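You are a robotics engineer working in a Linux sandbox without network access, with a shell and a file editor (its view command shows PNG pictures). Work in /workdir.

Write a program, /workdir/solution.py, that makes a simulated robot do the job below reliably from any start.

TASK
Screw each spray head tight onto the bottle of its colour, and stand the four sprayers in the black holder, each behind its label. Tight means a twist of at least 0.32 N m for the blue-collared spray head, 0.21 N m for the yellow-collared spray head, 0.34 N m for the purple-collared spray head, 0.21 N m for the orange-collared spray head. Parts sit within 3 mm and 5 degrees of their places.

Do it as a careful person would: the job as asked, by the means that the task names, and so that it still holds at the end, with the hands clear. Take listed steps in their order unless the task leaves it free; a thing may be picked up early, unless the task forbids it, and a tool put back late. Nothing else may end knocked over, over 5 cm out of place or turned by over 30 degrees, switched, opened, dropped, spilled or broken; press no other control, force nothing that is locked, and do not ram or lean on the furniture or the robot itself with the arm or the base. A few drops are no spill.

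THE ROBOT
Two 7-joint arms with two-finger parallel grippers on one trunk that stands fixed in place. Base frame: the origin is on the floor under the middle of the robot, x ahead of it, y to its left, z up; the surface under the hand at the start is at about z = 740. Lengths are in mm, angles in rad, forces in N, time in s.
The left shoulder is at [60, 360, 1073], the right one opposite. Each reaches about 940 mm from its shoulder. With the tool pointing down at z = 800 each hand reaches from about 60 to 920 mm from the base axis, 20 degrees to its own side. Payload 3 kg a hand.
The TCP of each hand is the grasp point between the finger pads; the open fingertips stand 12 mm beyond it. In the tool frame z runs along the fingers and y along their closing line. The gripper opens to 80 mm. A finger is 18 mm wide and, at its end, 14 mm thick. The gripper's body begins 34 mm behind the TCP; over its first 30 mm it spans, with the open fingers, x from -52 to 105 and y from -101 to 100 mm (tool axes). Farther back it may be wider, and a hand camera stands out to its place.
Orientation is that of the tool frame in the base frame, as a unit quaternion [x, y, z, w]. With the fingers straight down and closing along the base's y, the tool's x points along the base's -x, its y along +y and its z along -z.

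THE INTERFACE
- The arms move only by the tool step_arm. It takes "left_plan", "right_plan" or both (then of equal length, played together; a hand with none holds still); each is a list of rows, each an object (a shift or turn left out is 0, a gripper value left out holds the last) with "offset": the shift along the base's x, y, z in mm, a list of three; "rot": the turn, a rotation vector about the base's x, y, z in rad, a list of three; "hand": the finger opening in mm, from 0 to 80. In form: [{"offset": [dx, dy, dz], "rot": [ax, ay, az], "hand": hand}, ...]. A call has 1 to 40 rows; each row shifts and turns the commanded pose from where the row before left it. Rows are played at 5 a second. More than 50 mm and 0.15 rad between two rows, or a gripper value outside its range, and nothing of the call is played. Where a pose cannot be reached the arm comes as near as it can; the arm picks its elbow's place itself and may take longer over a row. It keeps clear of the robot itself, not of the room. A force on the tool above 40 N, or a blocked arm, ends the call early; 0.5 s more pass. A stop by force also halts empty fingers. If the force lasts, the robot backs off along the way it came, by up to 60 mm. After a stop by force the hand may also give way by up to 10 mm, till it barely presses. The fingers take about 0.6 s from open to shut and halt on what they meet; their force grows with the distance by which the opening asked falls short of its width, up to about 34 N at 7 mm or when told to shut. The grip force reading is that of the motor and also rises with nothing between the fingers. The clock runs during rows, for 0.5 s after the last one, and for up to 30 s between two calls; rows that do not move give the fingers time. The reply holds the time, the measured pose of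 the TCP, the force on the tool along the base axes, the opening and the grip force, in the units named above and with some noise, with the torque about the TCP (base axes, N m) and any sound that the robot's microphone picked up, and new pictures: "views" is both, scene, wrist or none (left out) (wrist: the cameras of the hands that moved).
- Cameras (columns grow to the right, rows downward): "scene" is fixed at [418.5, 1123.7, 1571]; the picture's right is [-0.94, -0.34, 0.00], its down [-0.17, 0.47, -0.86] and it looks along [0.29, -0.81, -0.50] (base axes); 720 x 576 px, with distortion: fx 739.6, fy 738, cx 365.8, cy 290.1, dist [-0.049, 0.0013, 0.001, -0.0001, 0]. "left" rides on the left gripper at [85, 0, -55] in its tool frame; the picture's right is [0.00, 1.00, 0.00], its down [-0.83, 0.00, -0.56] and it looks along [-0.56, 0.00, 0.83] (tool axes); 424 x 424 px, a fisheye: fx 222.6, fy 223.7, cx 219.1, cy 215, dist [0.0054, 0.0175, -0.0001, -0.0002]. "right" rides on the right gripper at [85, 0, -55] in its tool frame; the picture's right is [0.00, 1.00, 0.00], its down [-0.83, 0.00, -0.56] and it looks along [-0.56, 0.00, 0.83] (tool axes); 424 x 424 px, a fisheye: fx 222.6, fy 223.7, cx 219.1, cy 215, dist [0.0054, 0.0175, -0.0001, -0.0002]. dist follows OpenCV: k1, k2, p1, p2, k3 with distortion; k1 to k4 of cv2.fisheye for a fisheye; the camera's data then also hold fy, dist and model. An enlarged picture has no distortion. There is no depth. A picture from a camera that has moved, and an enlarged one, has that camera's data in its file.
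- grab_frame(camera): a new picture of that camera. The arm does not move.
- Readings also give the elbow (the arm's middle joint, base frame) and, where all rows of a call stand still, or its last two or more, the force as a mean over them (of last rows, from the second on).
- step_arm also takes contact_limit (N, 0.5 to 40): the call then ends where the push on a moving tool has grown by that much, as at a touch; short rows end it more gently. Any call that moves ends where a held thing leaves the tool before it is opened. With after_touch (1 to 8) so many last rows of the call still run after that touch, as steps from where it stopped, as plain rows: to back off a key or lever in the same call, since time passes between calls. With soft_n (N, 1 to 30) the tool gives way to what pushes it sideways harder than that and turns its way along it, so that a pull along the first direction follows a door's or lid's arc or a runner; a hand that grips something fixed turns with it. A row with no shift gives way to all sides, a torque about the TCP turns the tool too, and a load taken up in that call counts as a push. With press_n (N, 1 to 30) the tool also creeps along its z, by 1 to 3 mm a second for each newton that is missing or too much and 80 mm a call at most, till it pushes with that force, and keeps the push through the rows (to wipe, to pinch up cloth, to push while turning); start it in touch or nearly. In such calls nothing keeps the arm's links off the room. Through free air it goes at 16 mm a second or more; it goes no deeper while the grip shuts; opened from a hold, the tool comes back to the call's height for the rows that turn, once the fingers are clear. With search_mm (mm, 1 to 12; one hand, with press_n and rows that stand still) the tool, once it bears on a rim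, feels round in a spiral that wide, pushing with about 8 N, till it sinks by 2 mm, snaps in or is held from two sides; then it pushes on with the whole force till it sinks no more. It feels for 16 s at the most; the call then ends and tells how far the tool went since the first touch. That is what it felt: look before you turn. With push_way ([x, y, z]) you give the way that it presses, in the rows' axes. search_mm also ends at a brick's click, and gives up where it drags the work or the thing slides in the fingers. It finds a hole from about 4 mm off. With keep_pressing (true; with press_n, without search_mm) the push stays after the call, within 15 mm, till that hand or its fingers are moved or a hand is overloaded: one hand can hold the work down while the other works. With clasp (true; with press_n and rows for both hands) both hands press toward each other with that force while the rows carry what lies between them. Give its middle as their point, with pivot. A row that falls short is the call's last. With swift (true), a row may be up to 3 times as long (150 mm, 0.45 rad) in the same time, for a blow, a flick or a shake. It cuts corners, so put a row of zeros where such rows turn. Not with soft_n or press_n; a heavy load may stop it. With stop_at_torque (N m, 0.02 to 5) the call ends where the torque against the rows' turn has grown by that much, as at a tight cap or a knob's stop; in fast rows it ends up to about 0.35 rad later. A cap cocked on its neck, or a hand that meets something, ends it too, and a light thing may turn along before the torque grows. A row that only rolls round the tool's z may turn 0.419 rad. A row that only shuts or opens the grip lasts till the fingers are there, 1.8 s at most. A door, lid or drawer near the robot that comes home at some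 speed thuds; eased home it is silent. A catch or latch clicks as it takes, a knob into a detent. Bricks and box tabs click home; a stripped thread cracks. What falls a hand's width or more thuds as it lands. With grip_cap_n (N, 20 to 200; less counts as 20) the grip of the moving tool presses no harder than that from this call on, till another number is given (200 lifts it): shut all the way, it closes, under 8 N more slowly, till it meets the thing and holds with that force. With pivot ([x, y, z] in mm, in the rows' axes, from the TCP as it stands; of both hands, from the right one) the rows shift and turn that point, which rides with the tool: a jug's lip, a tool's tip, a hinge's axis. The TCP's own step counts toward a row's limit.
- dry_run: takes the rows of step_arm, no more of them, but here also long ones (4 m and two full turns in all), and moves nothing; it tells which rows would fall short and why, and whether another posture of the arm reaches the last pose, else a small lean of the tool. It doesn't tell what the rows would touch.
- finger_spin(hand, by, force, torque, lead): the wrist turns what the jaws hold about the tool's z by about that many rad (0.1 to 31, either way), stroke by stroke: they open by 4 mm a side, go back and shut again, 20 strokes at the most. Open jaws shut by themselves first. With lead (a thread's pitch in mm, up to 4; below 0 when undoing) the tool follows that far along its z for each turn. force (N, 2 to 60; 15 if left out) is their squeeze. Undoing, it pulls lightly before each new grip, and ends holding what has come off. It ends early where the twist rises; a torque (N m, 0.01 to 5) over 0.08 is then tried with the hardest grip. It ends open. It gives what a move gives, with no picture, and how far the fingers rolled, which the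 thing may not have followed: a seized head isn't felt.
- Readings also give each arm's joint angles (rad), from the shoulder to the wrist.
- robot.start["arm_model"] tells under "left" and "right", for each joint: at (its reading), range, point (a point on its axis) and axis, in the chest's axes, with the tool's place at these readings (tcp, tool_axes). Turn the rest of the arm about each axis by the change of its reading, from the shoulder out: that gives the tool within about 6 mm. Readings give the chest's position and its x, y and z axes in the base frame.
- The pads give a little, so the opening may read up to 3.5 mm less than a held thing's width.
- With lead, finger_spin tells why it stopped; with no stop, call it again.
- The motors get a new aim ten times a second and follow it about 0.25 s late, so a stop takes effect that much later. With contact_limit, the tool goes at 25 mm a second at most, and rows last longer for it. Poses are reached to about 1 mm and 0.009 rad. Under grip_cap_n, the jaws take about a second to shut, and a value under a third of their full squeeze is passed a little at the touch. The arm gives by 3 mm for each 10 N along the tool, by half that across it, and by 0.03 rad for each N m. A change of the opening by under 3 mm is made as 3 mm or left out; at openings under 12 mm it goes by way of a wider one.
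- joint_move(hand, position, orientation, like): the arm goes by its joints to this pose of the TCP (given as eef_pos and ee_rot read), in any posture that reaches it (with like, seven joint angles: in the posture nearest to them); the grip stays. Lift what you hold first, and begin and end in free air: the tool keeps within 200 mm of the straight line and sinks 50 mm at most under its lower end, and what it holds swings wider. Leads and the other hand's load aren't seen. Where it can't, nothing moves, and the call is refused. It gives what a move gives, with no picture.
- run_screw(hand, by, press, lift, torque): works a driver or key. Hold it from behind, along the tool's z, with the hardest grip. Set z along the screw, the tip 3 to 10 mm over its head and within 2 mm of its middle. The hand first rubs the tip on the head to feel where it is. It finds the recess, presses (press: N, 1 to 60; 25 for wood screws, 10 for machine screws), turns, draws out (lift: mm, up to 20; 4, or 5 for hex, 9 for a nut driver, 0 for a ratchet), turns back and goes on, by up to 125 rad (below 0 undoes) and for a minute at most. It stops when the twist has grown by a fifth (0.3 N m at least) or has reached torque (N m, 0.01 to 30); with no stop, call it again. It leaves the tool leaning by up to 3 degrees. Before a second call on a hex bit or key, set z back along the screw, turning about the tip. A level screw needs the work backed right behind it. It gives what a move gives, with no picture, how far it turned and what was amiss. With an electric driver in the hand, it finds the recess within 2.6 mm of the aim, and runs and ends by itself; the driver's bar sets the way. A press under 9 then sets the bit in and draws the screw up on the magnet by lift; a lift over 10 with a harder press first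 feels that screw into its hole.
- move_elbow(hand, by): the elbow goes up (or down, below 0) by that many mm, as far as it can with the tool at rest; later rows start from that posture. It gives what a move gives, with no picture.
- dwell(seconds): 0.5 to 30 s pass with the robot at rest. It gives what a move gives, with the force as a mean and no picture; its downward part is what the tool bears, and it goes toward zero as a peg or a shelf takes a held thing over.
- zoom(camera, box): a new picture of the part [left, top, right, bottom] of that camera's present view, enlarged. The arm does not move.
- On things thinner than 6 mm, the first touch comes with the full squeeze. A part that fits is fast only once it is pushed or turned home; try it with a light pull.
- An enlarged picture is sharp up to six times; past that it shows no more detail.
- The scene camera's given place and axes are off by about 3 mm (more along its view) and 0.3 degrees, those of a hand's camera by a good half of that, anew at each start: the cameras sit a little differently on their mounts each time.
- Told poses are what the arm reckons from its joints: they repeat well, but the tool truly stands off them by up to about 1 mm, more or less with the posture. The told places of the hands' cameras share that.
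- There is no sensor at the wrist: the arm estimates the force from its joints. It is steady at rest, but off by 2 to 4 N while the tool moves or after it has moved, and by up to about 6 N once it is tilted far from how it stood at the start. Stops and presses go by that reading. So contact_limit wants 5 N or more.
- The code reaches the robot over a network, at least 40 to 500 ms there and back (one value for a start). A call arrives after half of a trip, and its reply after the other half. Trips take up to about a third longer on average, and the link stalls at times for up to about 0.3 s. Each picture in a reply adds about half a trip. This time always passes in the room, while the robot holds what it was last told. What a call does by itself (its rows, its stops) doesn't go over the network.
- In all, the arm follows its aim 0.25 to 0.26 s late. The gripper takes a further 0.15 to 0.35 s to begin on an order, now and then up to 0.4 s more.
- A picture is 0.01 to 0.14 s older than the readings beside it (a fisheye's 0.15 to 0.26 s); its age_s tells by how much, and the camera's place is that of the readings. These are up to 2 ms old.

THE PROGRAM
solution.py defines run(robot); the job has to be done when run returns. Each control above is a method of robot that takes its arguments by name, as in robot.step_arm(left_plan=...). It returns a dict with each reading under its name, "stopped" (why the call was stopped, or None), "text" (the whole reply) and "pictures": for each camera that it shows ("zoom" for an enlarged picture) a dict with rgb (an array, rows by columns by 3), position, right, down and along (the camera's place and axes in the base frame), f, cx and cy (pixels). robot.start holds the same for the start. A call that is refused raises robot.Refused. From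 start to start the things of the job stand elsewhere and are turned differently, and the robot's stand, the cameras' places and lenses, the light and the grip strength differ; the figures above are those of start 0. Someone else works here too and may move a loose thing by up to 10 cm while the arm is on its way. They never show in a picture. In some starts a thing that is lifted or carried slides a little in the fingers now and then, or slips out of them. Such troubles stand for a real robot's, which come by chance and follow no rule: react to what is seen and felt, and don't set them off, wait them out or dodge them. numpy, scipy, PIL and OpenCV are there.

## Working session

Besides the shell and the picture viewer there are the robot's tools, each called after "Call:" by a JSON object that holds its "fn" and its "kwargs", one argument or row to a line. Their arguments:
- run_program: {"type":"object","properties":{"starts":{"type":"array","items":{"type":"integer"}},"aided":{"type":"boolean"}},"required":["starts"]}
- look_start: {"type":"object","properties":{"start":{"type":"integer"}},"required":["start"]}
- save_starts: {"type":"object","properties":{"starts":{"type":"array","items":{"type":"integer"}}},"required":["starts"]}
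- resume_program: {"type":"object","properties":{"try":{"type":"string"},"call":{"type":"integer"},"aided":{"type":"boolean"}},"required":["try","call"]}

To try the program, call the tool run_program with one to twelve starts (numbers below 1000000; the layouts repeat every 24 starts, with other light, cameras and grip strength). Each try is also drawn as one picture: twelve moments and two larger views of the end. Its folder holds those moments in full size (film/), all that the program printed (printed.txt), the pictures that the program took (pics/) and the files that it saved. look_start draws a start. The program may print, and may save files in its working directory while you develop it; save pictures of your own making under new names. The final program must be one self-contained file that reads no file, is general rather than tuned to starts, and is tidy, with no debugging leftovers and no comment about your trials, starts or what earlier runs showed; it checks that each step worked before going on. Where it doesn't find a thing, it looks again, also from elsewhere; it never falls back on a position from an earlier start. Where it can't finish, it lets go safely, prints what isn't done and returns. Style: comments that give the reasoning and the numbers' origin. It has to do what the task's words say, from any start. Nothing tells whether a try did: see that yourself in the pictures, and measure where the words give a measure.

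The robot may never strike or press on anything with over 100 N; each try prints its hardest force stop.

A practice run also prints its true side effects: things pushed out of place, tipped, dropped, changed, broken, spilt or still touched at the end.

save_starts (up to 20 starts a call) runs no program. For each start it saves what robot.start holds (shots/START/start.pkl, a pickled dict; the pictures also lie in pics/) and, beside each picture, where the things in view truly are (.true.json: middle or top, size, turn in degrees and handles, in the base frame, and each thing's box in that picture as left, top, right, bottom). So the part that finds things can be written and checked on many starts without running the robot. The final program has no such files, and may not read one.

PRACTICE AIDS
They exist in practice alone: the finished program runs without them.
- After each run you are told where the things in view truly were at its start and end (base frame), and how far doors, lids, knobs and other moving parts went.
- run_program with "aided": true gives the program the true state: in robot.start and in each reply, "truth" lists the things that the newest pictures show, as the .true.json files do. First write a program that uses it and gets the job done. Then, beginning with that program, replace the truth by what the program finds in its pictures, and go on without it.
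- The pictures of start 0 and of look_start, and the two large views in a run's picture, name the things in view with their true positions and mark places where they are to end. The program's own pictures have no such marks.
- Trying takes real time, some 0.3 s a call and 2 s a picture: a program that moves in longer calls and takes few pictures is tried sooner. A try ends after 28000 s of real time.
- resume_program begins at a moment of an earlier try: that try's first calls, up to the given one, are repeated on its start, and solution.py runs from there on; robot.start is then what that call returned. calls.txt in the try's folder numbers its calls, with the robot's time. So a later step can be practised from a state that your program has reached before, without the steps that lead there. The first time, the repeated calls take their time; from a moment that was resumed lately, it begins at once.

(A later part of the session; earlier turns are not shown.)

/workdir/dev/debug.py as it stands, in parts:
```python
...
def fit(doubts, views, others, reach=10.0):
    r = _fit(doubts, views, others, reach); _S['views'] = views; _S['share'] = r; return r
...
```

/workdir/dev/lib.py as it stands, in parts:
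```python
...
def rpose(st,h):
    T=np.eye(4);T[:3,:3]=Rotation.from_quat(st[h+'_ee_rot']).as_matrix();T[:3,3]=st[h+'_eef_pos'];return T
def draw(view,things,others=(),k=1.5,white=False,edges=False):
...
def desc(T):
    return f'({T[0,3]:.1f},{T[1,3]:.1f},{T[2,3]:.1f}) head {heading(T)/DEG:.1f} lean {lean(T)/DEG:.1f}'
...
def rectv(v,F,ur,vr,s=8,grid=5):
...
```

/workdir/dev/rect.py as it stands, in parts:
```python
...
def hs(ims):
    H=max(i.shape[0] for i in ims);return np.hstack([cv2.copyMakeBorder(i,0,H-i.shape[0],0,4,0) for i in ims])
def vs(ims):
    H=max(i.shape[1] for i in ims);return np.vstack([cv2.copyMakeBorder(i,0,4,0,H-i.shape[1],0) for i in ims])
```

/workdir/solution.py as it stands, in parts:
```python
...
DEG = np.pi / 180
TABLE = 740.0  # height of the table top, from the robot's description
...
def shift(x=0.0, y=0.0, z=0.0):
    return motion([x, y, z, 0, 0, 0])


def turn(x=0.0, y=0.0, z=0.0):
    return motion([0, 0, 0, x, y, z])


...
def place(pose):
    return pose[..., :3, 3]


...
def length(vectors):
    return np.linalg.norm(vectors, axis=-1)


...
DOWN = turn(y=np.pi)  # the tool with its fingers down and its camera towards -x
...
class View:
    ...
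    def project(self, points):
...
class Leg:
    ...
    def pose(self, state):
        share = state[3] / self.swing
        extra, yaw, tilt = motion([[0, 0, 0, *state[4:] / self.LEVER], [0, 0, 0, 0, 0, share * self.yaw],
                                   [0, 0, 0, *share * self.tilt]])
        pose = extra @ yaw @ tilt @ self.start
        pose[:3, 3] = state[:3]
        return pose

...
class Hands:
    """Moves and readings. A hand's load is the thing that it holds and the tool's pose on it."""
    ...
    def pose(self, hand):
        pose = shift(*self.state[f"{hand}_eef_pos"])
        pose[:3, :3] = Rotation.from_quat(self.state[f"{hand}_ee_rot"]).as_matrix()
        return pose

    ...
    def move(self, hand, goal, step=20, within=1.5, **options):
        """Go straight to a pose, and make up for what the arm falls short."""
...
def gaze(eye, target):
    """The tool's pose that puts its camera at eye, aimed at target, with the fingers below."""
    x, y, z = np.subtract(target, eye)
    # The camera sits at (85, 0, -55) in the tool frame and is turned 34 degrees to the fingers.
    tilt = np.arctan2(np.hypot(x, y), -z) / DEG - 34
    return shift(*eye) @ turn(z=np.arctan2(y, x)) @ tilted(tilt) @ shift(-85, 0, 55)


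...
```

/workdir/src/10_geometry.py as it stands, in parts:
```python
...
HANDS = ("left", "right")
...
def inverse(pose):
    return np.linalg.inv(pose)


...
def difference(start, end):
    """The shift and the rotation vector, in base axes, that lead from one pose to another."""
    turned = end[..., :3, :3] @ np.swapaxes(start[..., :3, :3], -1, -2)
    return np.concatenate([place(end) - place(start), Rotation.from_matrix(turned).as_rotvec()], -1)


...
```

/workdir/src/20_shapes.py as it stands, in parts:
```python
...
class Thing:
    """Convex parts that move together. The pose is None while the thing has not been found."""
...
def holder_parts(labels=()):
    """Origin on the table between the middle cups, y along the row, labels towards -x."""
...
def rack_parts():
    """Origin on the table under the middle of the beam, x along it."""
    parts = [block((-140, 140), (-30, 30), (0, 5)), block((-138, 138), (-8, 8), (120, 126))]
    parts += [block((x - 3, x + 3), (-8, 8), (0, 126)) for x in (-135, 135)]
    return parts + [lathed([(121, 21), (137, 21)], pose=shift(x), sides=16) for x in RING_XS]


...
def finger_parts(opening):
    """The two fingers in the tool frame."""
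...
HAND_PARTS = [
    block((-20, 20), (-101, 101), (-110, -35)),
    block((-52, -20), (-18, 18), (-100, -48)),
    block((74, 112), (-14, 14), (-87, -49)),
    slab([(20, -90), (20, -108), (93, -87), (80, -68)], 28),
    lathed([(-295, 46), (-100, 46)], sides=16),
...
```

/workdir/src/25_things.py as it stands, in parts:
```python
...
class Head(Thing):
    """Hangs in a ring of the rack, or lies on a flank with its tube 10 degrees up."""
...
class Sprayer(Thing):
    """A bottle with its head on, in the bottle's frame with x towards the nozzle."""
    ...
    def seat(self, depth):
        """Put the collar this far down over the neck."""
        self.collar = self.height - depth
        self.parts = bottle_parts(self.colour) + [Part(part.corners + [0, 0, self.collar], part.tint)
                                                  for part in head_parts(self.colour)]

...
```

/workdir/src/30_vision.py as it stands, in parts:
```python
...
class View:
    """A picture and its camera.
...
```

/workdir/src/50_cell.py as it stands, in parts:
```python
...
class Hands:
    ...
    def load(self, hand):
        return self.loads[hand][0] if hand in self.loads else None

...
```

```bash
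cd /workdir && cat dev/debug.py dev/lib.py; cat runs/013_start6/trace.txt | cut -c1-220
```

```text
# ---- development instrumentation (not part of the final program) ----
import pickle, time, traceback
_LOG = open('trace.txt', 'w'); _S = dict(truth={}, n=0, job=None, views=None, t0=time.time(), troubles=0)
def _p(*a): print(*a, file=_LOG, flush=True)
def _d(T): return 'None' if T is None else f'({T[0,3]:.1f},{T[1,3]:.1f},{T[2,3]-TABLE:.1f}) a{heading(T)/DEG:.0f} l{lean(T)/DEG:.1f}'
def _err(t):
    if t.pose is None or ' ' not in t.name: return ''
    c, kind = t.name.split(); o = ''
    for k, n, m in (('bottle', c + ' bottle', (0, 0, PROFILES[c][-1][0] / 2)), ('head', c + '-collared spray head', (17, 0, -26.5 + getattr(t, 'collar', 0)))):
        tr = _S['truth'].get(n)
        if tr and kind in (k, 'sprayer'): o += f" e{k[0]}{np.round(apply(t.pose, m) - tr['centre'], 1).tolist()} y{tr.get('yaw'):.0f} t{tr.get('tilt')}".replace(', ', ',')
    return o
def _draw(view, things, others):
    im = np.clip(view.rgb[:, :, ::-1] * 190, 0, 255).astype(np.uint8).copy()
    for t in things:
        for tint in {p.tint for p in t.parts}:
            if t.pose is None: continue
            P, N = outline(t, tint, view, others)
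            for u in view.project(P) if len(P) else (): cv2.circle(im, tuple(np.round(u * 16).astype(int)), 10, (0, 255, 0) if tint else (0, 0, 255), -1, cv2.LINE_AA, 4)
    return cv2.resize(im, None, fx=424 / im.shape[0], fy=424 / im.shape[0], interpolation=cv2.INTER_AREA)
class _Robot:
    def __init__(s, r): s.r = r; s.start = r.start; s.Refused = r.Refused; s.calls = 0
    def __getattr__(s, n):
        def f(**k):
            r = getattr(s.r, n)(**k); s.calls += 1
            for t in r.get('truth') or []: _S['truth'][t['name']] = t
            if n == 'dry_run':
                if 'fall short' in r['text']: _p('      dry:', r['text'][:230].replace('\n', ' '))
            elif 'left_eef_pos' in r:
                for l in r['text'].split('\n'):
                    if not l.startswith(('left_', 'right_', 'time_s', 'chest', 'pictures', 'right joints allow', 'left joints allow')) and 'changed by as much' not in l: _p('      |', l[:200])
            return r
        return f
def _wrap(cls, name, after=None, before=None):
    g = getattr(cls, name)
    def f(self, *a, **k):
        if before: before(self, *a, **k)
        t = time.process_time(); r = g(self, *a, **k)
        if after: after(self, r, *a, **k)
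        if time.process_time() - t > 8 and name in ('travel', 'choose', 'next_colour'): _p(f'      slow {name} {time.process_time() - t:.0f}s')
        return r
    setattr(cls, name, f)
def _now(): j = _S['job']; return f"[{j.hands.state['time_s']:.0f}s c{j.cell.robot.calls}]"
def _h(hand): h = _S['job'].hands; s = h.state; return f"{hand[0]} {np.round(place(h.pose(hand)) - [0, 0, TABLE], 1).tolist()} w{h.opening(hand)} F{s[hand + '_contact_force']}".replace(', ', ',')
_fit = fit
def fit(doubts, views, others, reach=10.0):
    r = _fit(doubts, views, others, reach); _S['views'] = views; _S['share'] = r; return r
_View = View.__init__
def _vi(s, picture, white, *a): _View(s, picture, white, *a); s.args = (picture, white, *a)
View.__init__ = _vi
def _snap(tag, things):
    cell = _S['job'].cell; _S['n'] += 1; V = _S['views']
    if V:
        cv2.imwrite(f"v{_S['n']:03d}.jpg", np.hstack([_draw(v, things, cell.in_sight()) for v in V]))
        pickle.dump(dict(views=[v.args for v in V], doubts=[v.doubt for v in V], things=[t.name for t in things], poses={t.name: t.pose for t in cell.in_sight()}, collars={t.name: t.collar for t in cell.loose if hasattr(t, 'collar')}, state={k: v for k, v in cell.hands.state.items() if k not in ('pictures', 'truth')}, truth=dict(_S['truth']), loads={h: l[0].name for h, l in cell.hands.loads.items()}), open(f"v{_S['n']:03d}.pkl", 'wb'))
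    _p(f"   v{_S['n']} {tag}", ' | '.join(f"{t.name} {_d(t.pose)} q{_S['share'].get(t, 0):.2f}{_err(t)}" for t in things))
_measure = Handler.measure
def _m(self, hand, things, *a, **k):
    try: _measure(self, hand, things, *a, **k)
    finally: _snap(hand[0], things)
Handler.measure = _m
_wrap(Cell, 'find', lambda s, r, t, v: _snap(f'find {r}', [t]))
_wrap(Cell, 'calibrate', lambda s, r, h: _p('   calib', h, r, s.corrections[h].round(2).tolist(), round(float(list(_S['share'].values())[0]), 2)))
_wrap(Cell, 'find_rack', lambda s, r: _p('   rack', _d(s.rack.pose), 'holder', _d(s.holder.pose), s.labels))
_wrap(Handler, 'close_in', lambda s, r, h, t, g: _p('   grip', t.name, _h(h), f'tilt {180 - lean(s.hands.pose(h)) / DEG:.0f}', s.hands.joints(h).round(1).tolist()))
_wrap(Hands, 'lower', lambda s, r, h, d: _p('   lower', r, _h(h), _d(s.load(h).pose) if s.load(h) else ''))
_wrap(Hands, 'play', lambda s, r, h, rows, **k: 'press_n' in k and _p('   press', len(rows), _h(h), _err(s.load(h)) if s.load(h) else ''))
_wrap(Job, 'twist', lambda s, r: _p(f"      tw {r:.2f} r{s.hands.state['right_ft_torque'][2]} l{s.hands.state['left_ft_torque'][2]} w{s.hands.opening('right')} {s.hands.opening('left')} F{s.hands.state['right_contact_force']}", [t.get('yaw') for n, t in _S['truth'].items() if s.hands.load('right') and s.hands.load('right').colour in n and 'trig' not in n]))
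for _n in ('survey', 'stand_for_work', 'mount', 'screw', 'shelve', 'back_off'): _wrap(Job, _n, before=lambda s, *a, _n=_n: _p(_now(), _n, *[getattr(x, 'name', x) for x in a]))
_wrap(Job, 'shelve', lambda s, r, t: _p(f'   DONE {t.name} off {s.off_centre(t):.2f}'))
_wrap(Cell, 'travel'); _wrap(Handler, 'choose'); _wrap(Job, 'next_colour')
def _ti(s, *a):
    Exception.__init__(s, *a); _S['troubles'] += 1
    _p(_now(), 'TROUBLE', *a, '<', ' '.join(f.name for f in traceback.extract_stack()[-9:-1] if f.name not in ('f', '_m')))
    if _S['troubles'] > MAX_TROUBLES: raise KeyboardInterrupt
Trouble.__init__ = _ti
def run(robot):
    _S['job'] = Job(_Robot(robot))
    try: _S['job'].run()
    except KeyboardInterrupt: pass
    except Exception: _p(traceback.format_exc()); print('CRASH')
    _p(_now(), f"end real {time.time() - _S['t0']:.0f}s cpu {time.process_time():.0f}s")
import sys,glob,pickle,json,time
sys.path.insert(0,'/workdir');sys.path.insert(0,'/workdir/dev')
for _f in sorted(glob.glob('/workdir/src/*.py')): exec(compile(open(_f).read(),_f,'exec'))
from rect import hs,vs
np.set_printoptions(precision=2,suppress=True,linewidth=160)
def rpose(st,h):
    T=np.eye(4);T[:3,:3]=Rotation.from_quat(st[h+'_ee_rot']).as_matrix();T[:3,3]=st[h+'_eef_pos'];return T
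def draw(view,things,others=(),k=1.5,white=False,edges=False):
    im=np.clip(view.rgb[:,:,::-1]*190,0,255).astype(np.uint8);im=cv2.resize(im,None,fx=k,fy=k,interpolation=cv2.INTER_CUBIC)
    def dots(P,c):
        for u in (view.project(P)+.5)*k-.5:
            if np.isfinite(u).all() and abs(u).max()<5000: cv2.circle(im,tuple(np.round(u*16).astype(int)),12,c,-1,cv2.LINE_AA,4)
    for t in things:
        for tint in {p.tint for p in t.parts}:
            if tint is None and not white: continue
            P,N=outline(t,tint,view,others)
            if len(P):
                dots(P,(0,255,0) if tint else (0,0,255))
                if edges and tint:
                    o,_=find_edges(view,tint,P,N,3);dots(P+N*o[:,None],(255,0,255))
    return im
def desc(T):
    return f'({T[0,3]:.1f},{T[1,3]:.1f},{T[2,3]:.1f}) head {heading(T)/DEG:.1f} lean {lean(T)/DEG:.1f}'
def table_white(pic):
    v=View(pic,np.ones(3),0,0,1)
    g=np.array([(x,y,TABLE) for x in range(480,860,10) for y in range(-260,100,10)]);u=v.project(g);u=u[v.contains(u)]
    c=sample(v.rgb,u[None])[0];m=c.min(1);return np.median(c[m>=np.percentile(m,60)],0)
def logviews(path):
    L=pickle.load(open(path+'/log.pkl','rb'));W={};C={}
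    n=int(path.split('start')[-1]);s=pickle.load(open(f'/workdir/shots/{n}/start.pkl','rb'))
    for c in('left','right','scene'):
        W[c]=table_white(s['pictures'][c])
        if c!='scene':
            T=rpose(s,c);t=Thing('p',PAD_PARTS,T);fit({t:(T,[5,5,5,1e-4,1e-4,1e-4])},[View(s['pictures'][c],W[c],c,0,1e-3)],[],4);C[c]=-place(inverse(T)@t.pose)
    out=[]
    for e in L:
        c=[k for k in W if e['tag'].startswith(k)][0]
        cor=0 if c=='scene' else rpose(e['st'],c)[:3,:3]@C[c]
        v=View(e['pic'],W[c],c,(c,tuple(np.round(np.array(e['pic']['position'])/10))),8 if c=='scene' else .4,cor)
        v.hands=[Thing(h,finger_parts(round(e['st'][h+'_grip_width']))+HAND_PARTS,rpose(e['st'],h)) for h in HANDS];v.e=e
        out.append(v)
    return out
def rectv(v,F,ur,vr,s=8,grid=5):
    us=np.arange(ur[0],ur[1],1/s);ws=np.arange(vr[1],vr[0],-1/s);uu,vv=np.meshgrid(us,ws)
    P=apply(F,np.c_[uu.ravel(),0*uu.ravel(),vv.ravel()])
    im=np.clip(sample(v.rgb,v.project(P).reshape(*uu.shape,2))[:,:,::-1]*200,0,255).astype(np.uint8).copy();o=im.copy()
    U=range(int(np.ceil(ur[0]/grid))*grid,ur[1],grid);Vv=range(int(np.ceil(vr[0]/grid))*grid,vr[1],grid)
    for u in U: c=int(round((u-ur[0])*s));cv2.line(o,(c,0),(c,9999),(0,160,0),1)
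    for w in Vv: c=int(round((vr[1]-w)*s));cv2.line(o,(0,c),(9999,c),(0,160,0),1)
    im=cv2.addWeighted(im,.7,o,.3,0)
    for u in U: cv2.putText(im,str(u),(int((u-ur[0])*s)+1,12),0,.38,(0,0,255),1)
    for w in Vv: cv2.putText(im,str(w),(0,int((vr[1]-w)*s)-1),0,.38,(0,0,255),1)
    return im
def resid(things,views,others,reach=2.0):
    tot=[];w=[]
    for v in views:
        for t in things:
            for tint in {p.tint for p in t.parts if p.tint}:
                P,N=outline(t,tint,v,list(others)+v.hands)
                if len(P): o,px=find_edges(v,tint,P,N,reach);tot+=list(np.minimum(abs(np.nan_to_num(o,nan=1.5)),1.5));w+=list(1/(.3+px))
    return np.average(tot,weights=w)
def descend(f,x,steps=(.8,.4,.2),between=None):
    x=np.array(x,float)
    for s in steps:
        if between: between(x)
        b=f(x)
        for i in range(len(x)):
            for d in(s,-s):
                ok=False
                while True:
                    y=x.copy();y[i]+=d;c=f(y)
                    if c<b-1e-4: x,b,ok=y,c,True
                    else: break
                if ok: break
        print(s,round(b,3),x.round(1).tolist(),flush=True)
    return x
[0s c0] back_off
[0s c0] survey
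   calib right True [-1.81, -0.87, 0.23] 0.89
   calib left True [-0.2, 0.19, 1.15] 0.9
   v1 find True blue bottle (616.1,81.0,-0.0) a-86 l0.0 q0.96 eb[-0.9,-0.0,0.7] y-81 t0
   v2 find True yellow bottle (480.9,-29.6,-0.0) a70 l0.0 q0.28 eb[-1.1,0.4,0.2] y-97 t0
   v3 find True purple bottle (832.8,54.5,-0.0) a11 l0.0 q0.14 eb[-1.2,-0.5,0.7] y-53 t0
   v4 find True orange bottle (473.3,102.9,-0.0) a20 l0.0 q0.23 eb[-1.7,-1.1,0.2] y-23 t0
   v5 find True blue head (718.5,-504.6,125.8) a92 l2.2 q0.09 eh[4.9,-3.7,-0.3] y-90 t0
   v6 find True yellow head (503.3,-503.6,125.7) a90 l1.2 q0.05 eh[0.3,-2.2,-0.1] y-90 t0
   v7 find True purple head (574.2,-504.1,125.9) a91 l1.7 q0.16 eh[1.1,-2.9,-0.1] y-90 t0
   v8 find True orange head (645.0,-504.2,126.0) a91 l1.8 q0.17 eh[1.8,-3.1,-0.1] y-90 t0
   rack (610.2,-504.1,0.0) a-0 l0.0 holder (665.7,-186.9,-0.1) a-0 l0.0 ['orange', 'purple', 'yellow', 'blue']
[9s c29] stand_for_work yellow bottle
   v9 l yellow bottle (483.2,-30.3,-0.0) a69 l0.0 q0.97 eb[1.2,-0.3,0.2] y-97 t0
   grip yellow bottle l [483.5,-30.7,140.0] w25.7 F[0.3,0.0,-1.1] tilt 0 [0.6, 0.4, 0.1, 2.1, -0.1, 0.7, -2.2]
   v10 l yellow bottle (456.2,-274.6,11.3) a60 l1.0 q0.96 eb[0.1,-0.1,-1.4] y-106 t0
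   lower True l [457.9,-277.9,138.1] w25.7 F[-0.1,-0.8,0.4] (455.5,-278.0,-2.8) a60 l0.2
   v11 l yellow bottle (456.5,-278.3,-0.0) a60 l0.0 q0.94 eb[0.5,-0.3,0.2] y-105 t0
[64s c48] mount yellow
   v12 r yellow head (503.1,-502.7,126.0) a90 l0.8 q0.77 eh[0.1,-1.1,0.2] y-90 t0
   grip yellow head r [503.0,-502.7,178.5] w14.4 F[0.0,0.9,0.8] tilt 11 [0.3, 0.0, -0.6, 2.4, 0.3, 0.8, -2.2]
   v13 r yellow head (450.1,-281.8,286.0) a33 l1.1 q0.88 eh[-3.0,-0.9,3.2] y-150 t1 | yellow bottle (454.7,-277.8,-0.1) a61 l0.0 q0.98 eb[-1.3,0.2,0.2] y-105 t0
   v14 r yellow head (455.3,-276.9,150.5) a30 l1.1 q0.89 eh[-1.7,-1.0,2.3] y-152 t2 | yellow bottle (455.1,-278.2,-0.1) a61 l0.0 q0.98 eb[-0.9,-0.2,0.1] y-105 t0
   lower True r [455.6,-277.9,192.9] w14.4 F[0.4,0.0,0.5] (455.7,-278.3,143.3) a30 l0.3
   v15 r yellow head (454.3,-278.0,149.9) a30 l0.5 q0.89 eh[-2.3,-1.3,3.3] y-151 t1 | yellow bottle (455.3,-278.2,-0.1) a65 l0.0 q0.97 eb[-0.7,-0.2,0.2] y-105 t0
   lower True r [455.3,-276.7,192.8] w14.4 F[-0.7,-0.7,-1.4] (454.9,-277.4,142.9) a30 l0.1
   v16 r yellow head (455.4,-278.4,150.2) a30 l0.2 q0.92 eh[-2.0,-1.0,2.6] y-151 t1 | yellow bottle (455.7,-278.0,-0.1) a68 l0.0 q0.97 eb[-0.3,-0.0,0.1] y-105 t0
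   lower True r [457.6,-275.9,192.9] w14.4 F[-0.5,-1.1,0.6] (457.5,-276.9,142.7) a30 l0.3
   v17 r yellow head (455.8,-278.0,150.5) a30 l0.3 q0.89 eh[-1.5,-0.5,2.0] y-152 t1 | yellow bottle (455.7,-278.0,-0.1) a67 l0.0 q0.97 eb[-0.3,-0.0,0.1] y-105 t0
   lower True r [454.2,-278.1,192.6] w14.4 F[0.4,-2.9,0.8] (454.0,-278.7,142.4) a30 l0.2
   v18 r yellow head (455.6,-277.6,150.4) a30 l0.3 q0.90 eh[-1.7,-1.1,2.9] y-152 t1 | yellow bottle (455.8,-278.0,-0.1) a67 l0.0 q0.97 eb[-0.2,-0.0,0.1] y-105 t0
   lower True r [455.6,-275.6,192.9] w14.4 F[0.3,-1.7,-0.3] (455.5,-276.3,142.3) a30 l0.2
   v19 r yellow head (455.5,-278.3,150.5) a30 l0.3 q0.89 eh[-1.7,-0.6,2.1] y-151 t1 | yellow bottle (456.0,-277.9,-0.1) a67 l0.0 q0.97 eb[0.0,0.1,0.1] y-105 t0
   lower True r [456.4,-278.2,193.0] w14.4 F[0.7,-0.3,-0.4] (456.8,-278.7,142.6) a30 l0.4
[155s c112] TROUBLE the yellow head does not go onto the neck < _run_module_as_main _run_code <module> run run make mount
[155s c112] back_off
[159s c113] survey
[167s c120] stand_for_work yellow bottle
[167s c120] mount yellow
   v20 r yellow head (449.2,-277.1,283.9) a0 l1.0 q0.88 eh[-3.2,1.1,3.1] y178 t1 | yellow bottle (455.9,-276.9,-0.1) a68 l0.0 q0.96 eb[-1.1,1.1,0.2] y-105 t0
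   v21 r yellow head (456.8,-275.9,150.0) a-2 l0.5 q0.94 eh[-2.3,0.7,2.5] y178 t2 | yellow bottle (456.1,-277.6,-0.1) a66 l0.0 q0.97 eb[-0.9,0.4,0.2] y-105 t0
   lower True r [456.7,-276.9,185.5] w14.4 F[1.8,-0.2,-0.6] (456.1,-277.7,135.3) a0 l0.4
[196s c137] screw yellow sprayer
   v22 r yellow sprayer (460.7,-279.6,-0.0) a0 l0.0 q0.77 eb[1.7,0.4,0.2] y-105 t0 eh[1.7,0.5,3.0] y-180 t0
   grip yellow sprayer r [460.8,-279.8,186.2] w14.4 F[-1.1,-1.2,-0.8] tilt 0 [0.7, -0.2, -0.5, 2.7, -0.1, 0.6, -2.8]
   press 37 r [464.5,-278.9,183.7] w14.4 F[4.1,0.1,20.8]  eb[0.3,1.0,-2.3] y-120 t0 eh[0.0,1.0,2.5] y-90 t0
   v23 r yellow sprayer (464.6,-280.8,-0.1) a90 l0.0 q0.90 eb[0.6,-0.8,0.2] y-120 t0 eh[0.7,-0.8,1.9] y-90 t0
   grip yellow sprayer r [464.7,-280.9,183.2] w14.4 F[-1.2,-0.2,-0.8] tilt 0 [0.6, -0.2, -0.5, 2.7, -0.1, 0.6, -1.3]
   press 20 r [466.8,-280.5,182.6] w14.4 F[-4.4,-1.9,18.9]  eb[0.3,0.1,-0.4] y-162 t0 eh[0.3,0.5,2.4] y141 t0
   v24 r yellow sprayer (466.8,-281.0,-0.0) a-40 l0.0 q0.78 eb[-0.2,0.0,0.2] y-162 t0 eh[-0.1,-0.8,2.0] y141 t0
   grip yellow sprayer r [466.6,-281.2,182.1] w14.4 F[0.6,-0.8,0.1] tilt 0 [0.9, -0.2, -0.7, 2.7, -0.2, 0.6, -2.1]
   v25 l yellow sprayer (465.2,-281.7,-2.1) a-41 l0.4 q0.96 eb[-0.5,-0.3,-1.8] y-162 t0 eh[-1.6,-0.2,-0.1] y141 t0
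   grip yellow sprayer l [466.7,-279.9,95.5] w58.9 F[-0.1,-1.5,-0.3] tilt 68 [0.6, 0.9, 0.3, 1.6, 1.7, 0.7, -2.5]
      tw 0.34 r-0.09 l-0.76 w14.4 58.9 F[0.8, -1.3, -0.3] [-162.0, 141.0]
      tw 0.54 r0.08 l-0.99 w14.4 58.9 F[0.1, -1.0, -0.1] [-162.0, 138.0]
      tw 0.53 r0.04 l-1.01 w14.4 58.9 F[-0.5, 0.0, -0.7] [-162.0, 135.0]
      tw 0.56 r0.08 l-1.04 w14.4 58.9 F[-0.4, 0.3, -0.2] [-163.0, 132.0]
      tw 0.64 r0.16 l-1.11 w14.4 58.8 F[-0.3, -0.5, -0.3] [-163.0, 129.0]
      tw 0.63 r0.15 l-1.11 w14.4 58.8 F[1.1, -1.1, 0.4] [-163.0, 126.0]
      tw 0.62 r0.12 l-1.13 w14.4 58.8 F[1.4, -1.1, 0.4] [-163.0, 123.0]
      tw 0.73 r0.19 l-1.28 w14.4 58.4 F[1.8, 0.1, 0.4] [-164.0, 121.0]
      tw 0.89 r0.37 l-1.41 w14.5 57.8 F[1.9, -0.2, 0.6] [-167.0, 118.0]
      tw 0.97 r0.56 l-1.37 w15.0 57.8 F[0.9, -0.3, 0.2] [-167.0, 118.0]
      tw 1.04 r0.64 l-1.44 w15.6 57.8 F[0.1, -0.4, 0.9] [-167.0, 118.0]
[300s c187] shelve yellow sprayer
   v26 l yellow sprayer (467.1,-277.7,-0.1) a-67 l0.0 q0.77 eb[0.1,1.3,0.2] y-166 t0 eh[-2.3,0.7,1.9] y120 t0
   grip yellow sprayer l [466.3,-277.7,182.3] w14.4 F[-1.2,0.2,-0.2] tilt 30 [1.2, 0.6, -0.2, 1.7, 0.6, 0.3, -0.6]
[328s c204] TROUBLE the yellow sprayer or the holder is not where it was < run make shelve measure measure
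   v27 l yellow sprayer (667.6,-136.8,47.8) a-60 l0.2 q0.96 eb[0.4,1.0,0.1] y-165 t0 eh[-0.1,1.3,1.8] y120 t0 | holder (665.7,-186.9,-0.1) a-0 l0.0 q0.56
[328s c204] end real 381s cpu 20s
```

View /workdir/runs/013_start6/v027.jpg

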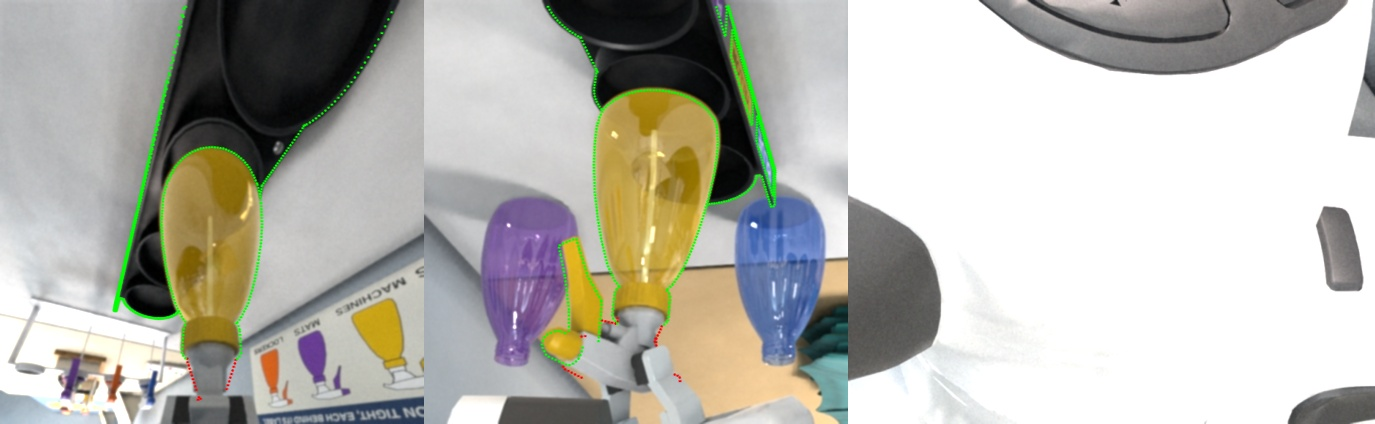

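```bash
cd /workdir && python3 dev/mont.py pics/m.jpg 1 848 runs/013_start6/v013.jpg runs/013_start6/v016.jpg runs/013_start6/v021.jpg; cat dev/mont.py; python3 -c "
import cv2
print(cv2.imread('pics/m.jpg').shape, cv2.imread('runs/013_start6/v016.jpg').shape)"
```

```text
import cv2,sys,numpy as np
out=sys.argv[1];n=int(sys.argv[2]);S=int(sys.argv[3]);ims=[]
for f in sys.argv[4:]:
    im=cv2.imread(f);k=S/max(im.shape[:2]);im=cv2.resize(im,None,fx=k,fy=k,interpolation=cv2.INTER_CUBIC if k>1 else cv2.INTER_AREA)
    c=np.zeros((S,S,3),np.uint8);c[:im.shape[0],:im.shape[1]]=im[:S,:S]
    cv2.putText(c,f.split('/')[-1][:-4],(4,14),0,.45,(0,255,255),1);ims.append(c)
while len(ims)%n: ims.append(ims[0]*0)
cv2.imwrite(out,np.vstack([np.hstack(ims[i:i+n]) for i in range(0,len(ims),n)]))
(2544, 848, 3) (424, 848, 3)
```

```bash
cd /workdir && cat >> dev/lib.py <<'EOF'
def loadv(path):
    d=pickle.load(open(path,'rb'));V=[View(*a) for a in d['views']]
    for v,x in zip(V,d['doubts']): v.doubt=x
    T={}
    for n,p in d['poses'].items():
        if n in HANDS: t=Thing(n,finger_parts(round(d['state'][n+'_grip_width']))+HAND_PARTS,p)
        elif n=='holder': t=Thing(n,holder_parts(['orange','purple','yellow','blue']),p)
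        elif n=='rack': t=Thing(n,rack_parts(),p)
        else:
            c,k=n.split()
            if k=='sprayer': t=Sprayer(c,p);t.seat(t.height-d['collars'][n])
            else: t=(Head if k=='head' else Bottle)(c);t.pose=p
        T[n]=t
    return d,V,T
EOF
cat > /tmp/a.py <<'EOF'
exec(open('/workdir/dev/lib.py').read())
rows=[]
for n in (13,16,21):
    d,V,T=loadv(f'/workdir/runs/013_start6/v{n:03d}.pkl')
    rows.append(hs([draw(v,[T[x] for x in d['things']],list(T.values()),k=600/v.size[0],white=True) for v in V]))
    print([ (v.size,v.focal) for v in V])
cv2.imwrite('/workdir/pics/m.jpg',vs(rows[:2]))
print(d['truth'])
EOF
python3 /tmp/a.py
```

```text
[(array([424, 424]), array([603.3, 603.3])), (array([424, 424]), array([202.2, 202.2]))]
[(array([424, 424]), array([1322.8, 1322.8])), (array([424, 424]), array([269.5, 269.5]))]
[(array([424, 424]), array([1322.8, 1322.8])), (array([424, 424]), array([264.8, 264.8]))]
{'blue bottle': {'name': 'blue bottle', 'centre': [617.0, 81.0, 809.0], 'size': [79.0, 79.0, 139.0], 'yaw': -81.0, 'tilt': 0, 'foot_top_z': [740.0, 879.0]}, 'yellow bottle': {'name': 'yellow bottle', 'centre': [457.0, -278.0, 811.0], 'size': [83.0, 83.0, 142.0], 'yaw': -105.0, 'tilt': 0, 'foot_top_z': [740.0, 882.0]}, 'purple bottle': {'name': 'purple bottle', 'centre': [834.0, 55.0, 809.0], 'size': [79.0, 79.0, 139.0], 'yaw': -53.0, 'tilt': 0, 'foot_top_z': [740.0, 879.0]}, 'orange bottle': {'name': 'orange bottle', 'centre': [475.0, 104.0, 811.0], 'size': [83.0, 83.0, 142.0], 'yaw': -23.0, 'tilt': 0, 'foot_top_z': [740.0, 882.0]}, 'blue-collared spray head': {'name': 'blue-collared spray head', 'centre': [713.0, -485.0, 839.0], 'size': [95.0, 34.0, 178.0], 'yaw': -90.0, 'tilt': 0, 'foot_top_z': [750.0, 928.0]}, 'yellow-collared spray head':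 {'name': 'yellow-collared spray head', 'centre': [476.0, -277.0, 861.0], 'size': [95.0, 34.0, 178.0], 'yaw': 178.0, 'tilt': 2, 'foot_top_z': [771.0, 952.0]}, 'purple-collared spray head': {'name': 'purple-collared spray head', 'centre': [573.0, -485.0, 839.0], 'size': [95.0, 34.0, 178.0], 'yaw': -90.0, 'tilt': 0, 'foot_top_z': [750.0, 928.0]}, 'orange-collared spray head': {'name': 'orange-collared spray head', 'centre': [643.0, -485.0, 839.0], 'size': [95.0, 34.0, 178.0], 'yaw': -90.0, 'tilt': 0, 'foot_top_z': [750.0, 928.0]}, 'yellow trigger': {'name': 'yellow trigger', 'centre': [503.0, -277.0, 909.0], 'moves': 'turns', 'axis': [0.03, 1.0, -0.01], 'pivot': [497.0, -276.0, 935.0], 'now': -0.0, 'shut_open': [0.0, 20.0]}, 'purple trigger': {'name': 'purple trigger', 'centre': [573.0, -457.0, 885.0], 'moves': 'turns', 'axis': [-1.0, 0.0, 0.0], 'pivot': [573.0, -462.0, 911.0], 'now': -0.0, 'shut_open': [0.0, 20.0]}, 'orange trigger': {'name': 'orange trigger', 'centre': [643.0, -457.0, 885.0], 'moves': 'turns', 'axis': [-1.0, 0.0, 0.0], 'pivot': [643.0, -462.0, 911.0], 'now': -0.0, 'shut_open': [0.0, 20.0]}, 'blue trigger': {'name': 'blue trigger', 'centre': [713.0, -457.0, 885.0], 'moves': 'turns', 'axis': [-1.0, 0.0, 0.0], 'pivot': [713.0, -462.0, 911.0], 'now': -0.0, 'shut_open': [0.0, 20.0]}, 'lane divider': {'name': 'lane divider', 'centre': [548.0, -775.0, 775.0], 'size': [3.0, 120.0, 58.0], 'yaw': -90.0, 'tilt': 0, 'foot_top_z': [746.0, 804.0]}, 'price ticket': {'name': 'price ticket', 'centre': [493.0, -835.0, 767.0], 'size': [46.0, 4.0, 42.0], 'yaw': -90.0, 'tilt': 0, 'foot_top_z': [746.0, 788.0]}, 'punched back panel': {'name': 'punched back panel', 'centre': [599.0, -910.0, 821.0], 'size': [176.0, 3.0, 150.0], 'yaw': -90.0, 'tilt': 3, 'foot_top_z': [746.0, 896.0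]}}
```

View /workdir/pics/m.jpg

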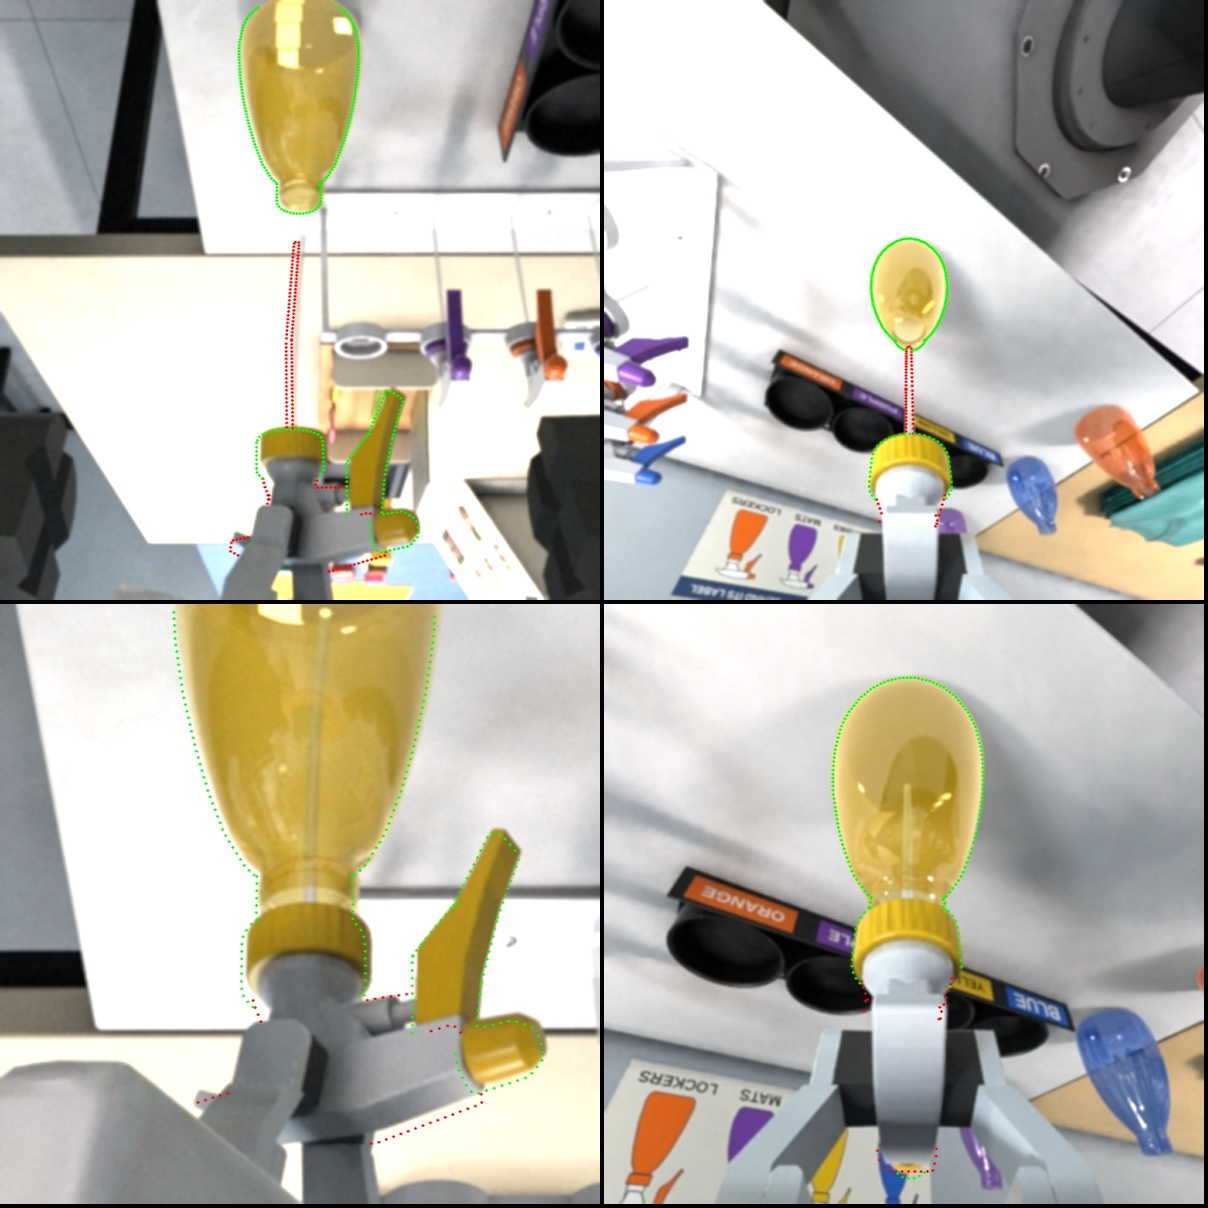

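```bash
cd /workdir && sed -n 108,122p runs/013_start6/calls.txt | cut -c1-150; cat > dev/e9.py <<'EOF'

import pickle
def run(robot):
    H = Hands(robot); log = []
    def zoom(cam, point, radius, tag):
        p = robot.grab_frame(camera=cam)['pictures'][cam] if cam not in lens or length(lens[cam][1] - place(H.pose(cam))) > .5 else None
        if p: lens[cam] = View(p, 1, cam, cam, 0), place(H.pose(cam))
        v = lens[cam][0]; u = v.project(point)[0]; h = max(36, radius * v.focal[0] / length(point - v.eye))
        r = robot.zoom(camera=cam, box=[int(x) for x in (*u - h, *u + h)])
        log.append(dict(tag=tag, pic=r['pictures']['zoom'], st={k: x for k, x in H.state.items() if k != 'pictures'}, truth=r.get('truth')))
    lens = {}
    c = np.array([456., -278, TABLE + 350])
    H.move('right', shift(*c) @ DOWN, within=.5)
    H.move('left', gaze(c + (0, 240, -30), c + (0, 0, -30)), within=1)
    for a in (0, 90, 180):
        H.move('right', shift(*c) @ turn(z=-a * DEG) @ DOWN, within=.5)
        zoom('left', c + (0, 0, -45), 30, f'collar{a}')
        zoom('left', c + (17 * np.cos(a * DEG), 0, -25), 55, f'head{a}')
        zoom('left', c + (0, 0, -110), 70, f'tube{a}')
    H.move('left', gaze(c + (0, 240, -170), c + (0, 0, -215)), within=1)
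    zoom('left', c + (0, 0, -220), 30, 'neck')
    zoom('left', c + (0, 0, -280), 85, 'bottle')
    pickle.dump(log, open('log.pkl', 'wb'))
EOF
cat src/*.py dev/e9.py > solution.py
```

```text
108 148.9 s step_arm
109 150.2 s step_arm
110 151.6 s step_arm
111 153.4 s step_arm
112 155.0 s step_arm
113 158.6 s step_arm
114 159.0 s dry_run
115 162.6 s step_arm
116 162.9 s dry_run
117 166.6 s step_arm
118 166.8 s grab_frame
119 167.1 s grab_frame
120 167.5 s grab_frame
121 168.4 s dry_run
122 172.3 s step_arm
```

Call:
{"fn": "resume_program", "kwargs": {
  "try": "013_start6",
  "call": 113,
  "aided": true
}}

```text
start 6: the program crashed; ended at 183 s after 22 calls; force stops 0; side effects: washed yellow head is still touched; picture: runs/014_start6/film.png
truly, at the start (base frame, mm): blue bottle middle [617.0, 81.0, 809.0], turned -81.0 degrees; yellow bottle middle [482.0, -30.0, 811.0], turned -97.0 degrees; purple bottle middle [834.0, 55.0, 809.0], turned -53.0 degrees; orange bottle middle [475.0, 104.0, 811.0], turned -23.0 degrees; blue-collared spray head middle [713.0, -485.0, 839.0], turned -90.0 degrees; yellow-collared spray head middle [503.0, -485.0, 839.0], turned -90.0 degrees; purple-collared spray head middle [573.0, -485.0, 839.0], turned -90.0 degrees; orange-collared spray head middle [643.0, -485.0, 839.0], turned -90.0 degrees; yellow trigger middle [503.0, -457.0, 885.0], turned to -0.0 degrees (shut 0.0, open 20.0); purple trigger middle [573.0, -457.0, 885.0], turned to -0.0 degrees (shut 0.0, open 20.0); orange trigger middle [643.0, -457.0, 885.0], turned to -0.0 degrees (shut 0.0, open 20.0); blue trigger middle [713.0, -457.0, 885.0], turned to -0.0 degrees (shut 0.0, open 20.0)
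truly, at the end (base frame, mm): blue bottle middle [617.0, 81.0, 809.0], turned -81.0 degrees; yellow bottle middle [457.0, -278.0, 811.0], turned -105.0 degrees; purple bottle middle [834.0, 55.0, 809.0], turned -53.0 degrees; orange bottle middle [475.0, 104.0, 811.0], turned -23.0 degrees; blue-collared spray head middle [713.0, -485.0, 839.0], turned -90.0 degrees; yellow-collared spray head middle [455.0, -281.0, 1010.0], turned 14.0 degrees; purple-collared spray head middle [573.0, -485.0, 839.0], turned -90.0 degrees; orange-collared spray head middle [643.0, -485.0, 839.0], turned -90.0 degrees; yellow trigger middle [419.0, -290.0, 1049.0], turned to -0.0 degrees (shut 0.0, open 20.0); purple trigger middle [573.0, -457.0, 885.0], turned to -0.0 degrees (shut 0.0, open 20.0); orange trigger middle [643.0, -457.0, 885.0], turned to -0.0 degrees (shut 0.0, open 20.0); blue trigger middle [713.0, -457.0, 885.0], turned to -0.0 degrees (shut 0.0, open 20.0)
truly, parts that move: yellow trigger turns from 0 (shut) to 20 (open) degrees: -0 at the start, -0 to -0 on the way, -0 at the end; purple trigger turns from 0 (shut) to 20 (open) degrees: -0 at the start, -0 to -0 on the way, -0 at the end; orange trigger turns from 0 (shut) to 20 (open) degrees: -0 at the start, -0 to -0 on the way, -0 at the end; blue trigger turns from 0 (shut) to 20 (open) degrees: -0 at the start, -0 to -0 on the way, -0 at the end
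Traceback (most recent call last):
  File "solution.py", line 1762, in run
    H.move('left', gaze(c + (0, 240, -170), c + (0, 0, -215)), within=1)
    ~~~~~~^^^^^^^^^^^^^^^^^^^^^^^^^^^^^^^^^^^^^^^^^^^^^^^^^^^^^^^^^^^^^^
  File "solution.py", line 977, in move
    raise Trouble(f"the {hand} hand does not get to its place")
<run_path>.Trouble: the left hand does not get to its place
```

```bash
cd /workdir && sed -i 's/for a in (0, 90, 180):/for a in (0, 90, -90):/; s/gaze(c + (0, 240, -170), c + (0, 0, -215)), within=1)/gaze(c + (0, 240, -190), c + (0, 0, -300)), within=30)/' dev/e9.py && sed -i "s/        H.move('right', shift(\*c) @ turn(z=-a \* DEG) @ DOWN, within=.5)/        H.move('right', shift(*c) @ DOWN); H.move('right', shift(*c) @ turn(z=-a * DEG) @ DOWN, within=.5)/" dev/e9.py && cat src/*.py dev/e9.py > solution.py
```

```text
(no output)
```

Call:
{"fn": "resume_program", "kwargs": {
  "try": "013_start6",
  "call": 113,
  "aided": true
}}

```text
start 6: the program ran to its end; ended at 189 s after 24 calls; force stops 0; side effects: washed yellow head is still touched; picture: runs/015_start6/film.png
truly, at the start (base frame, mm): blue bottle middle [617.0, 81.0, 809.0], turned -81.0 degrees; yellow bottle middle [482.0, -30.0, 811.0], turned -97.0 degrees; purple bottle middle [834.0, 55.0, 809.0], turned -53.0 degrees; orange bottle middle [475.0, 104.0, 811.0], turned -23.0 degrees; blue-collared spray head middle [713.0, -485.0, 839.0], turned -90.0 degrees; yellow-collared spray head middle [503.0, -485.0, 839.0], turned -90.0 degrees; purple-collared spray head middle [573.0, -485.0, 839.0], turned -90.0 degrees; orange-collared spray head middle [643.0, -485.0, 839.0], turned -90.0 degrees; yellow trigger middle [503.0, -457.0,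 885.0], turned to -0.0 degrees (shut 0.0, open 20.0); purple trigger middle [573.0, -457.0, 885.0], turned to -0.0 degrees (shut 0.0, open 20.0); orange trigger middle [643.0, -457.0, 885.0], turned to -0.0 degrees (shut 0.0, open 20.0); blue trigger middle [713.0, -457.0, 885.0], turned to -0.0 degrees (shut 0.0, open 20.0)
truly, at the end (base frame, mm): blue bottle middle [617.0, 81.0, 809.0], turned -81.0 degrees; yellow bottle middle [457.0, -278.0, 811.0], turned -105.0 degrees; purple bottle middle [834.0, 55.0, 809.0], turned -53.0 degrees; orange bottle middle [475.0, 104.0, 811.0], turned -23.0 degrees; blue-collared spray head middle [713.0, -485.0, 839.0], turned -90.0 degrees; yellow-collared spray head middle [455.0, -278.0, 1009.0], turned -90.0 degrees; purple-collared spray head middle [573.0, -485.0, 839.0], turned -90.0 degrees; orange-collared spray head middle [643.0, -485.0, 839.0], turned -90.0 degrees; purple trigger middle [573.0, -457.0, 885.0], turned to -0.0 degrees (shut 0.0, open 20.0); orange trigger middle [643.0, -457.0, 885.0], turned to -0.0 degrees (shut 0.0, open 20.0); blue trigger middle [713.0, -457.0, 885.0], turned to -0.0 degrees (shut 0.0, open 20.0)
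truly, parts that move: yellow trigger turns from 0 (shut) to 20 (open) degrees: -0 at the start, -0 to -0 on the way, -0 at the end; purple trigger turns from 0 (shut) to 20 (open) degrees: -0 at the start, -0 to -0 on the way, -0 at the end; orange trigger turns from 0 (shut) to 20 (open) degrees: -0 at the start, -0 to -0 on the way, -0 at the end; blue trigger turns from 0 (shut) to 20 (open) degrees: -0 at the start, -0 to -0 on the way, -0 at the end
```

```bash
cd /workdir && cat > /tmp/a.py <<'EOF'
exec(open('/workdir/dev/lib.py').read())
L=pickle.load(open('/workdir/runs/015_start6/log.pkl','rb'))
d,V0,T0=loadv('/workdir/runs/013_start6/v016.pkl');W=d['views'][0][1]
V={}
for e in L:
    v=View(e['pic'],W,'left','left',1e-3,rpose(e['st'],'left')[:3,:3]@np.array([-.2,.19,1.15]));v.e=e;V[e['tag']]=v
    print(e['tag'],place(rpose(e['st'],'right')),[(t['name'],t.get('centre'),t.get('yaw'),t.get('tilt'),t.get('pivot'),t.get('foot_top_z')) for t in e['truth'] or [] if 'yellow' in t['name'] and 'bott' not in t['name']])
hold=inverse(T0['yellow head'].pose)@rpose(d['state'],'right')
h=Head('yellow');h.pose=rpose(V['head0'].e['st'],'right')@inverse(hold);p0=h.pose
print(desc(h.pose))
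print(fit({h:(h.pose,[4,.01,4,1e-3,.1,1e-3])},[V['head0'],V['collar0']],[],4),desc(h.pose),difference(np.eye(4),inverse(p0)@h.pose))
a=rectv(V['head0'],h.pose,(-35,70),(-20,70),s=9)
b=draw(V['head0'],[h],k=1.9,white=True)
cv2.imwrite('/workdir/pics/m.jpg',hs([a,b]))
a=rectv(V['collar0'],h.pose,(-25,25),(-15,35),s=14,grid=5)
b=rectv(V['tube0'],h.pose,(-15,20),(-125,5),s=5.5,grid=5)
cv2.imwrite('/workdir/pics/m2.jpg',hs([a,b,draw(V['neck'],[],k=1.6)]))
EOF
python3 /tmp/a.py
```

```text
collar0 [ 455.8 -278.3 1089.8] [('yellow-collared spray head', [457.0, -278.0, 1009.0], 180.0, 12, None, [912.0, 1106.0]), ('yellow trigger', [494.0, -278.0, 1048.0], None, None, [494.0, -278.0, 1075.0], None)]
head0 [ 455.8 -278.3 1089.8] [('yellow-collared spray head', [457.0, -278.0, 1009.0], 180.0, 12, None, [912.0, 1106.0]), ('yellow trigger', [494.0, -278.0, 1048.0], None, None, [494.0, -278.0, 1075.0], None)]
tube0 [ 455.8 -278.3 1089.8] [('yellow-collared spray head', [457.0, -278.0, 1009.0], 180.0, 12, None, [912.0, 1106.0]), ('yellow trigger', [494.0, -278.0, 1048.0], None, None, [494.0, -278.0, 1075.0], None)]
collar90 [ 455.5 -277.5 1090.1] [('yellow-collared spray head', [456.0, -278.0, 1009.0], 90.0, 12, None, [912.0, 1106.0]), ('yellow trigger', [456.0, -316.0, 1048.0], None, None, [456.0, -315.0, 1075.0], None)]
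head90 [ 455.5 -277.5 1090.1] [('yellow-collared spray head', [456.0, -278.0, 1009.0], 90.0, 12, None, [912.0, 1106.0]), ('yellow trigger', [456.0, -316.0, 1048.0], None, None, [456.0, -315.0, 1075.0], None)]
tube90 [ 455.5 -277.5 1090.1] [('yellow-collared spray head', [456.0, -278.0, 1009.0], 90.0, 12, None, [912.0, 1106.0]), ('yellow trigger', [456.0, -316.0, 1048.0], None, None, [456.0, -315.0, 1075.0], None)]
collar-90 [ 456.1 -278.5 1090.4] [('yellow-collared spray head', [456.0, -277.0, 1009.0], -90.0, 12, None, [912.0, 1106.0]), ('yellow trigger', [456.0, -240.0, 1049.0], None, None, [456.0, -240.0, 1075.0], None)]
head-90 [ 456.1 -278.5 1090.4] [('yellow-collared spray head', [456.0, -277.0, 1009.0], -90.0, 12, None, [912.0, 1106.0]), ('yellow trigger', [456.0, -240.0, 1049.0], None, None, [456.0, -240.0, 1075.0], None)]
tube-90 [ 456.1 -278.5 1090.4] [('yellow-collared spray head', [456.0, -277.0, 1009.0], -90.0, 12, None, [912.0, 1106.0]), ('yellow trigger', [456.0, -240.0, 1049.0], None, None, [456.0, -240.0, 1075.0], None)]
neck [ 456.1 -278.7 1090.4] [('yellow-collared spray head', [455.0, -278.0, 1009.0], -90.0, 12, None, [912.0, 1106.0])]
bottle [ 456.1 -278.7 1090.4] [('yellow-collared spray head', [455.0, -278.0, 1009.0], -90.0, 12, None, [912.0, 1106.0])]
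(444.5,-278.6,1040.8) head 1.6 lean 12.4
{<__main__.Head object at 0x7f7622d4a650>: np.float64(0.8784530386740331)} (444.1,-278.6,1039.7) head 1.6 lean 13.9 [-0.16 -0.   -1.2   0.    0.03 -0.  ]
```

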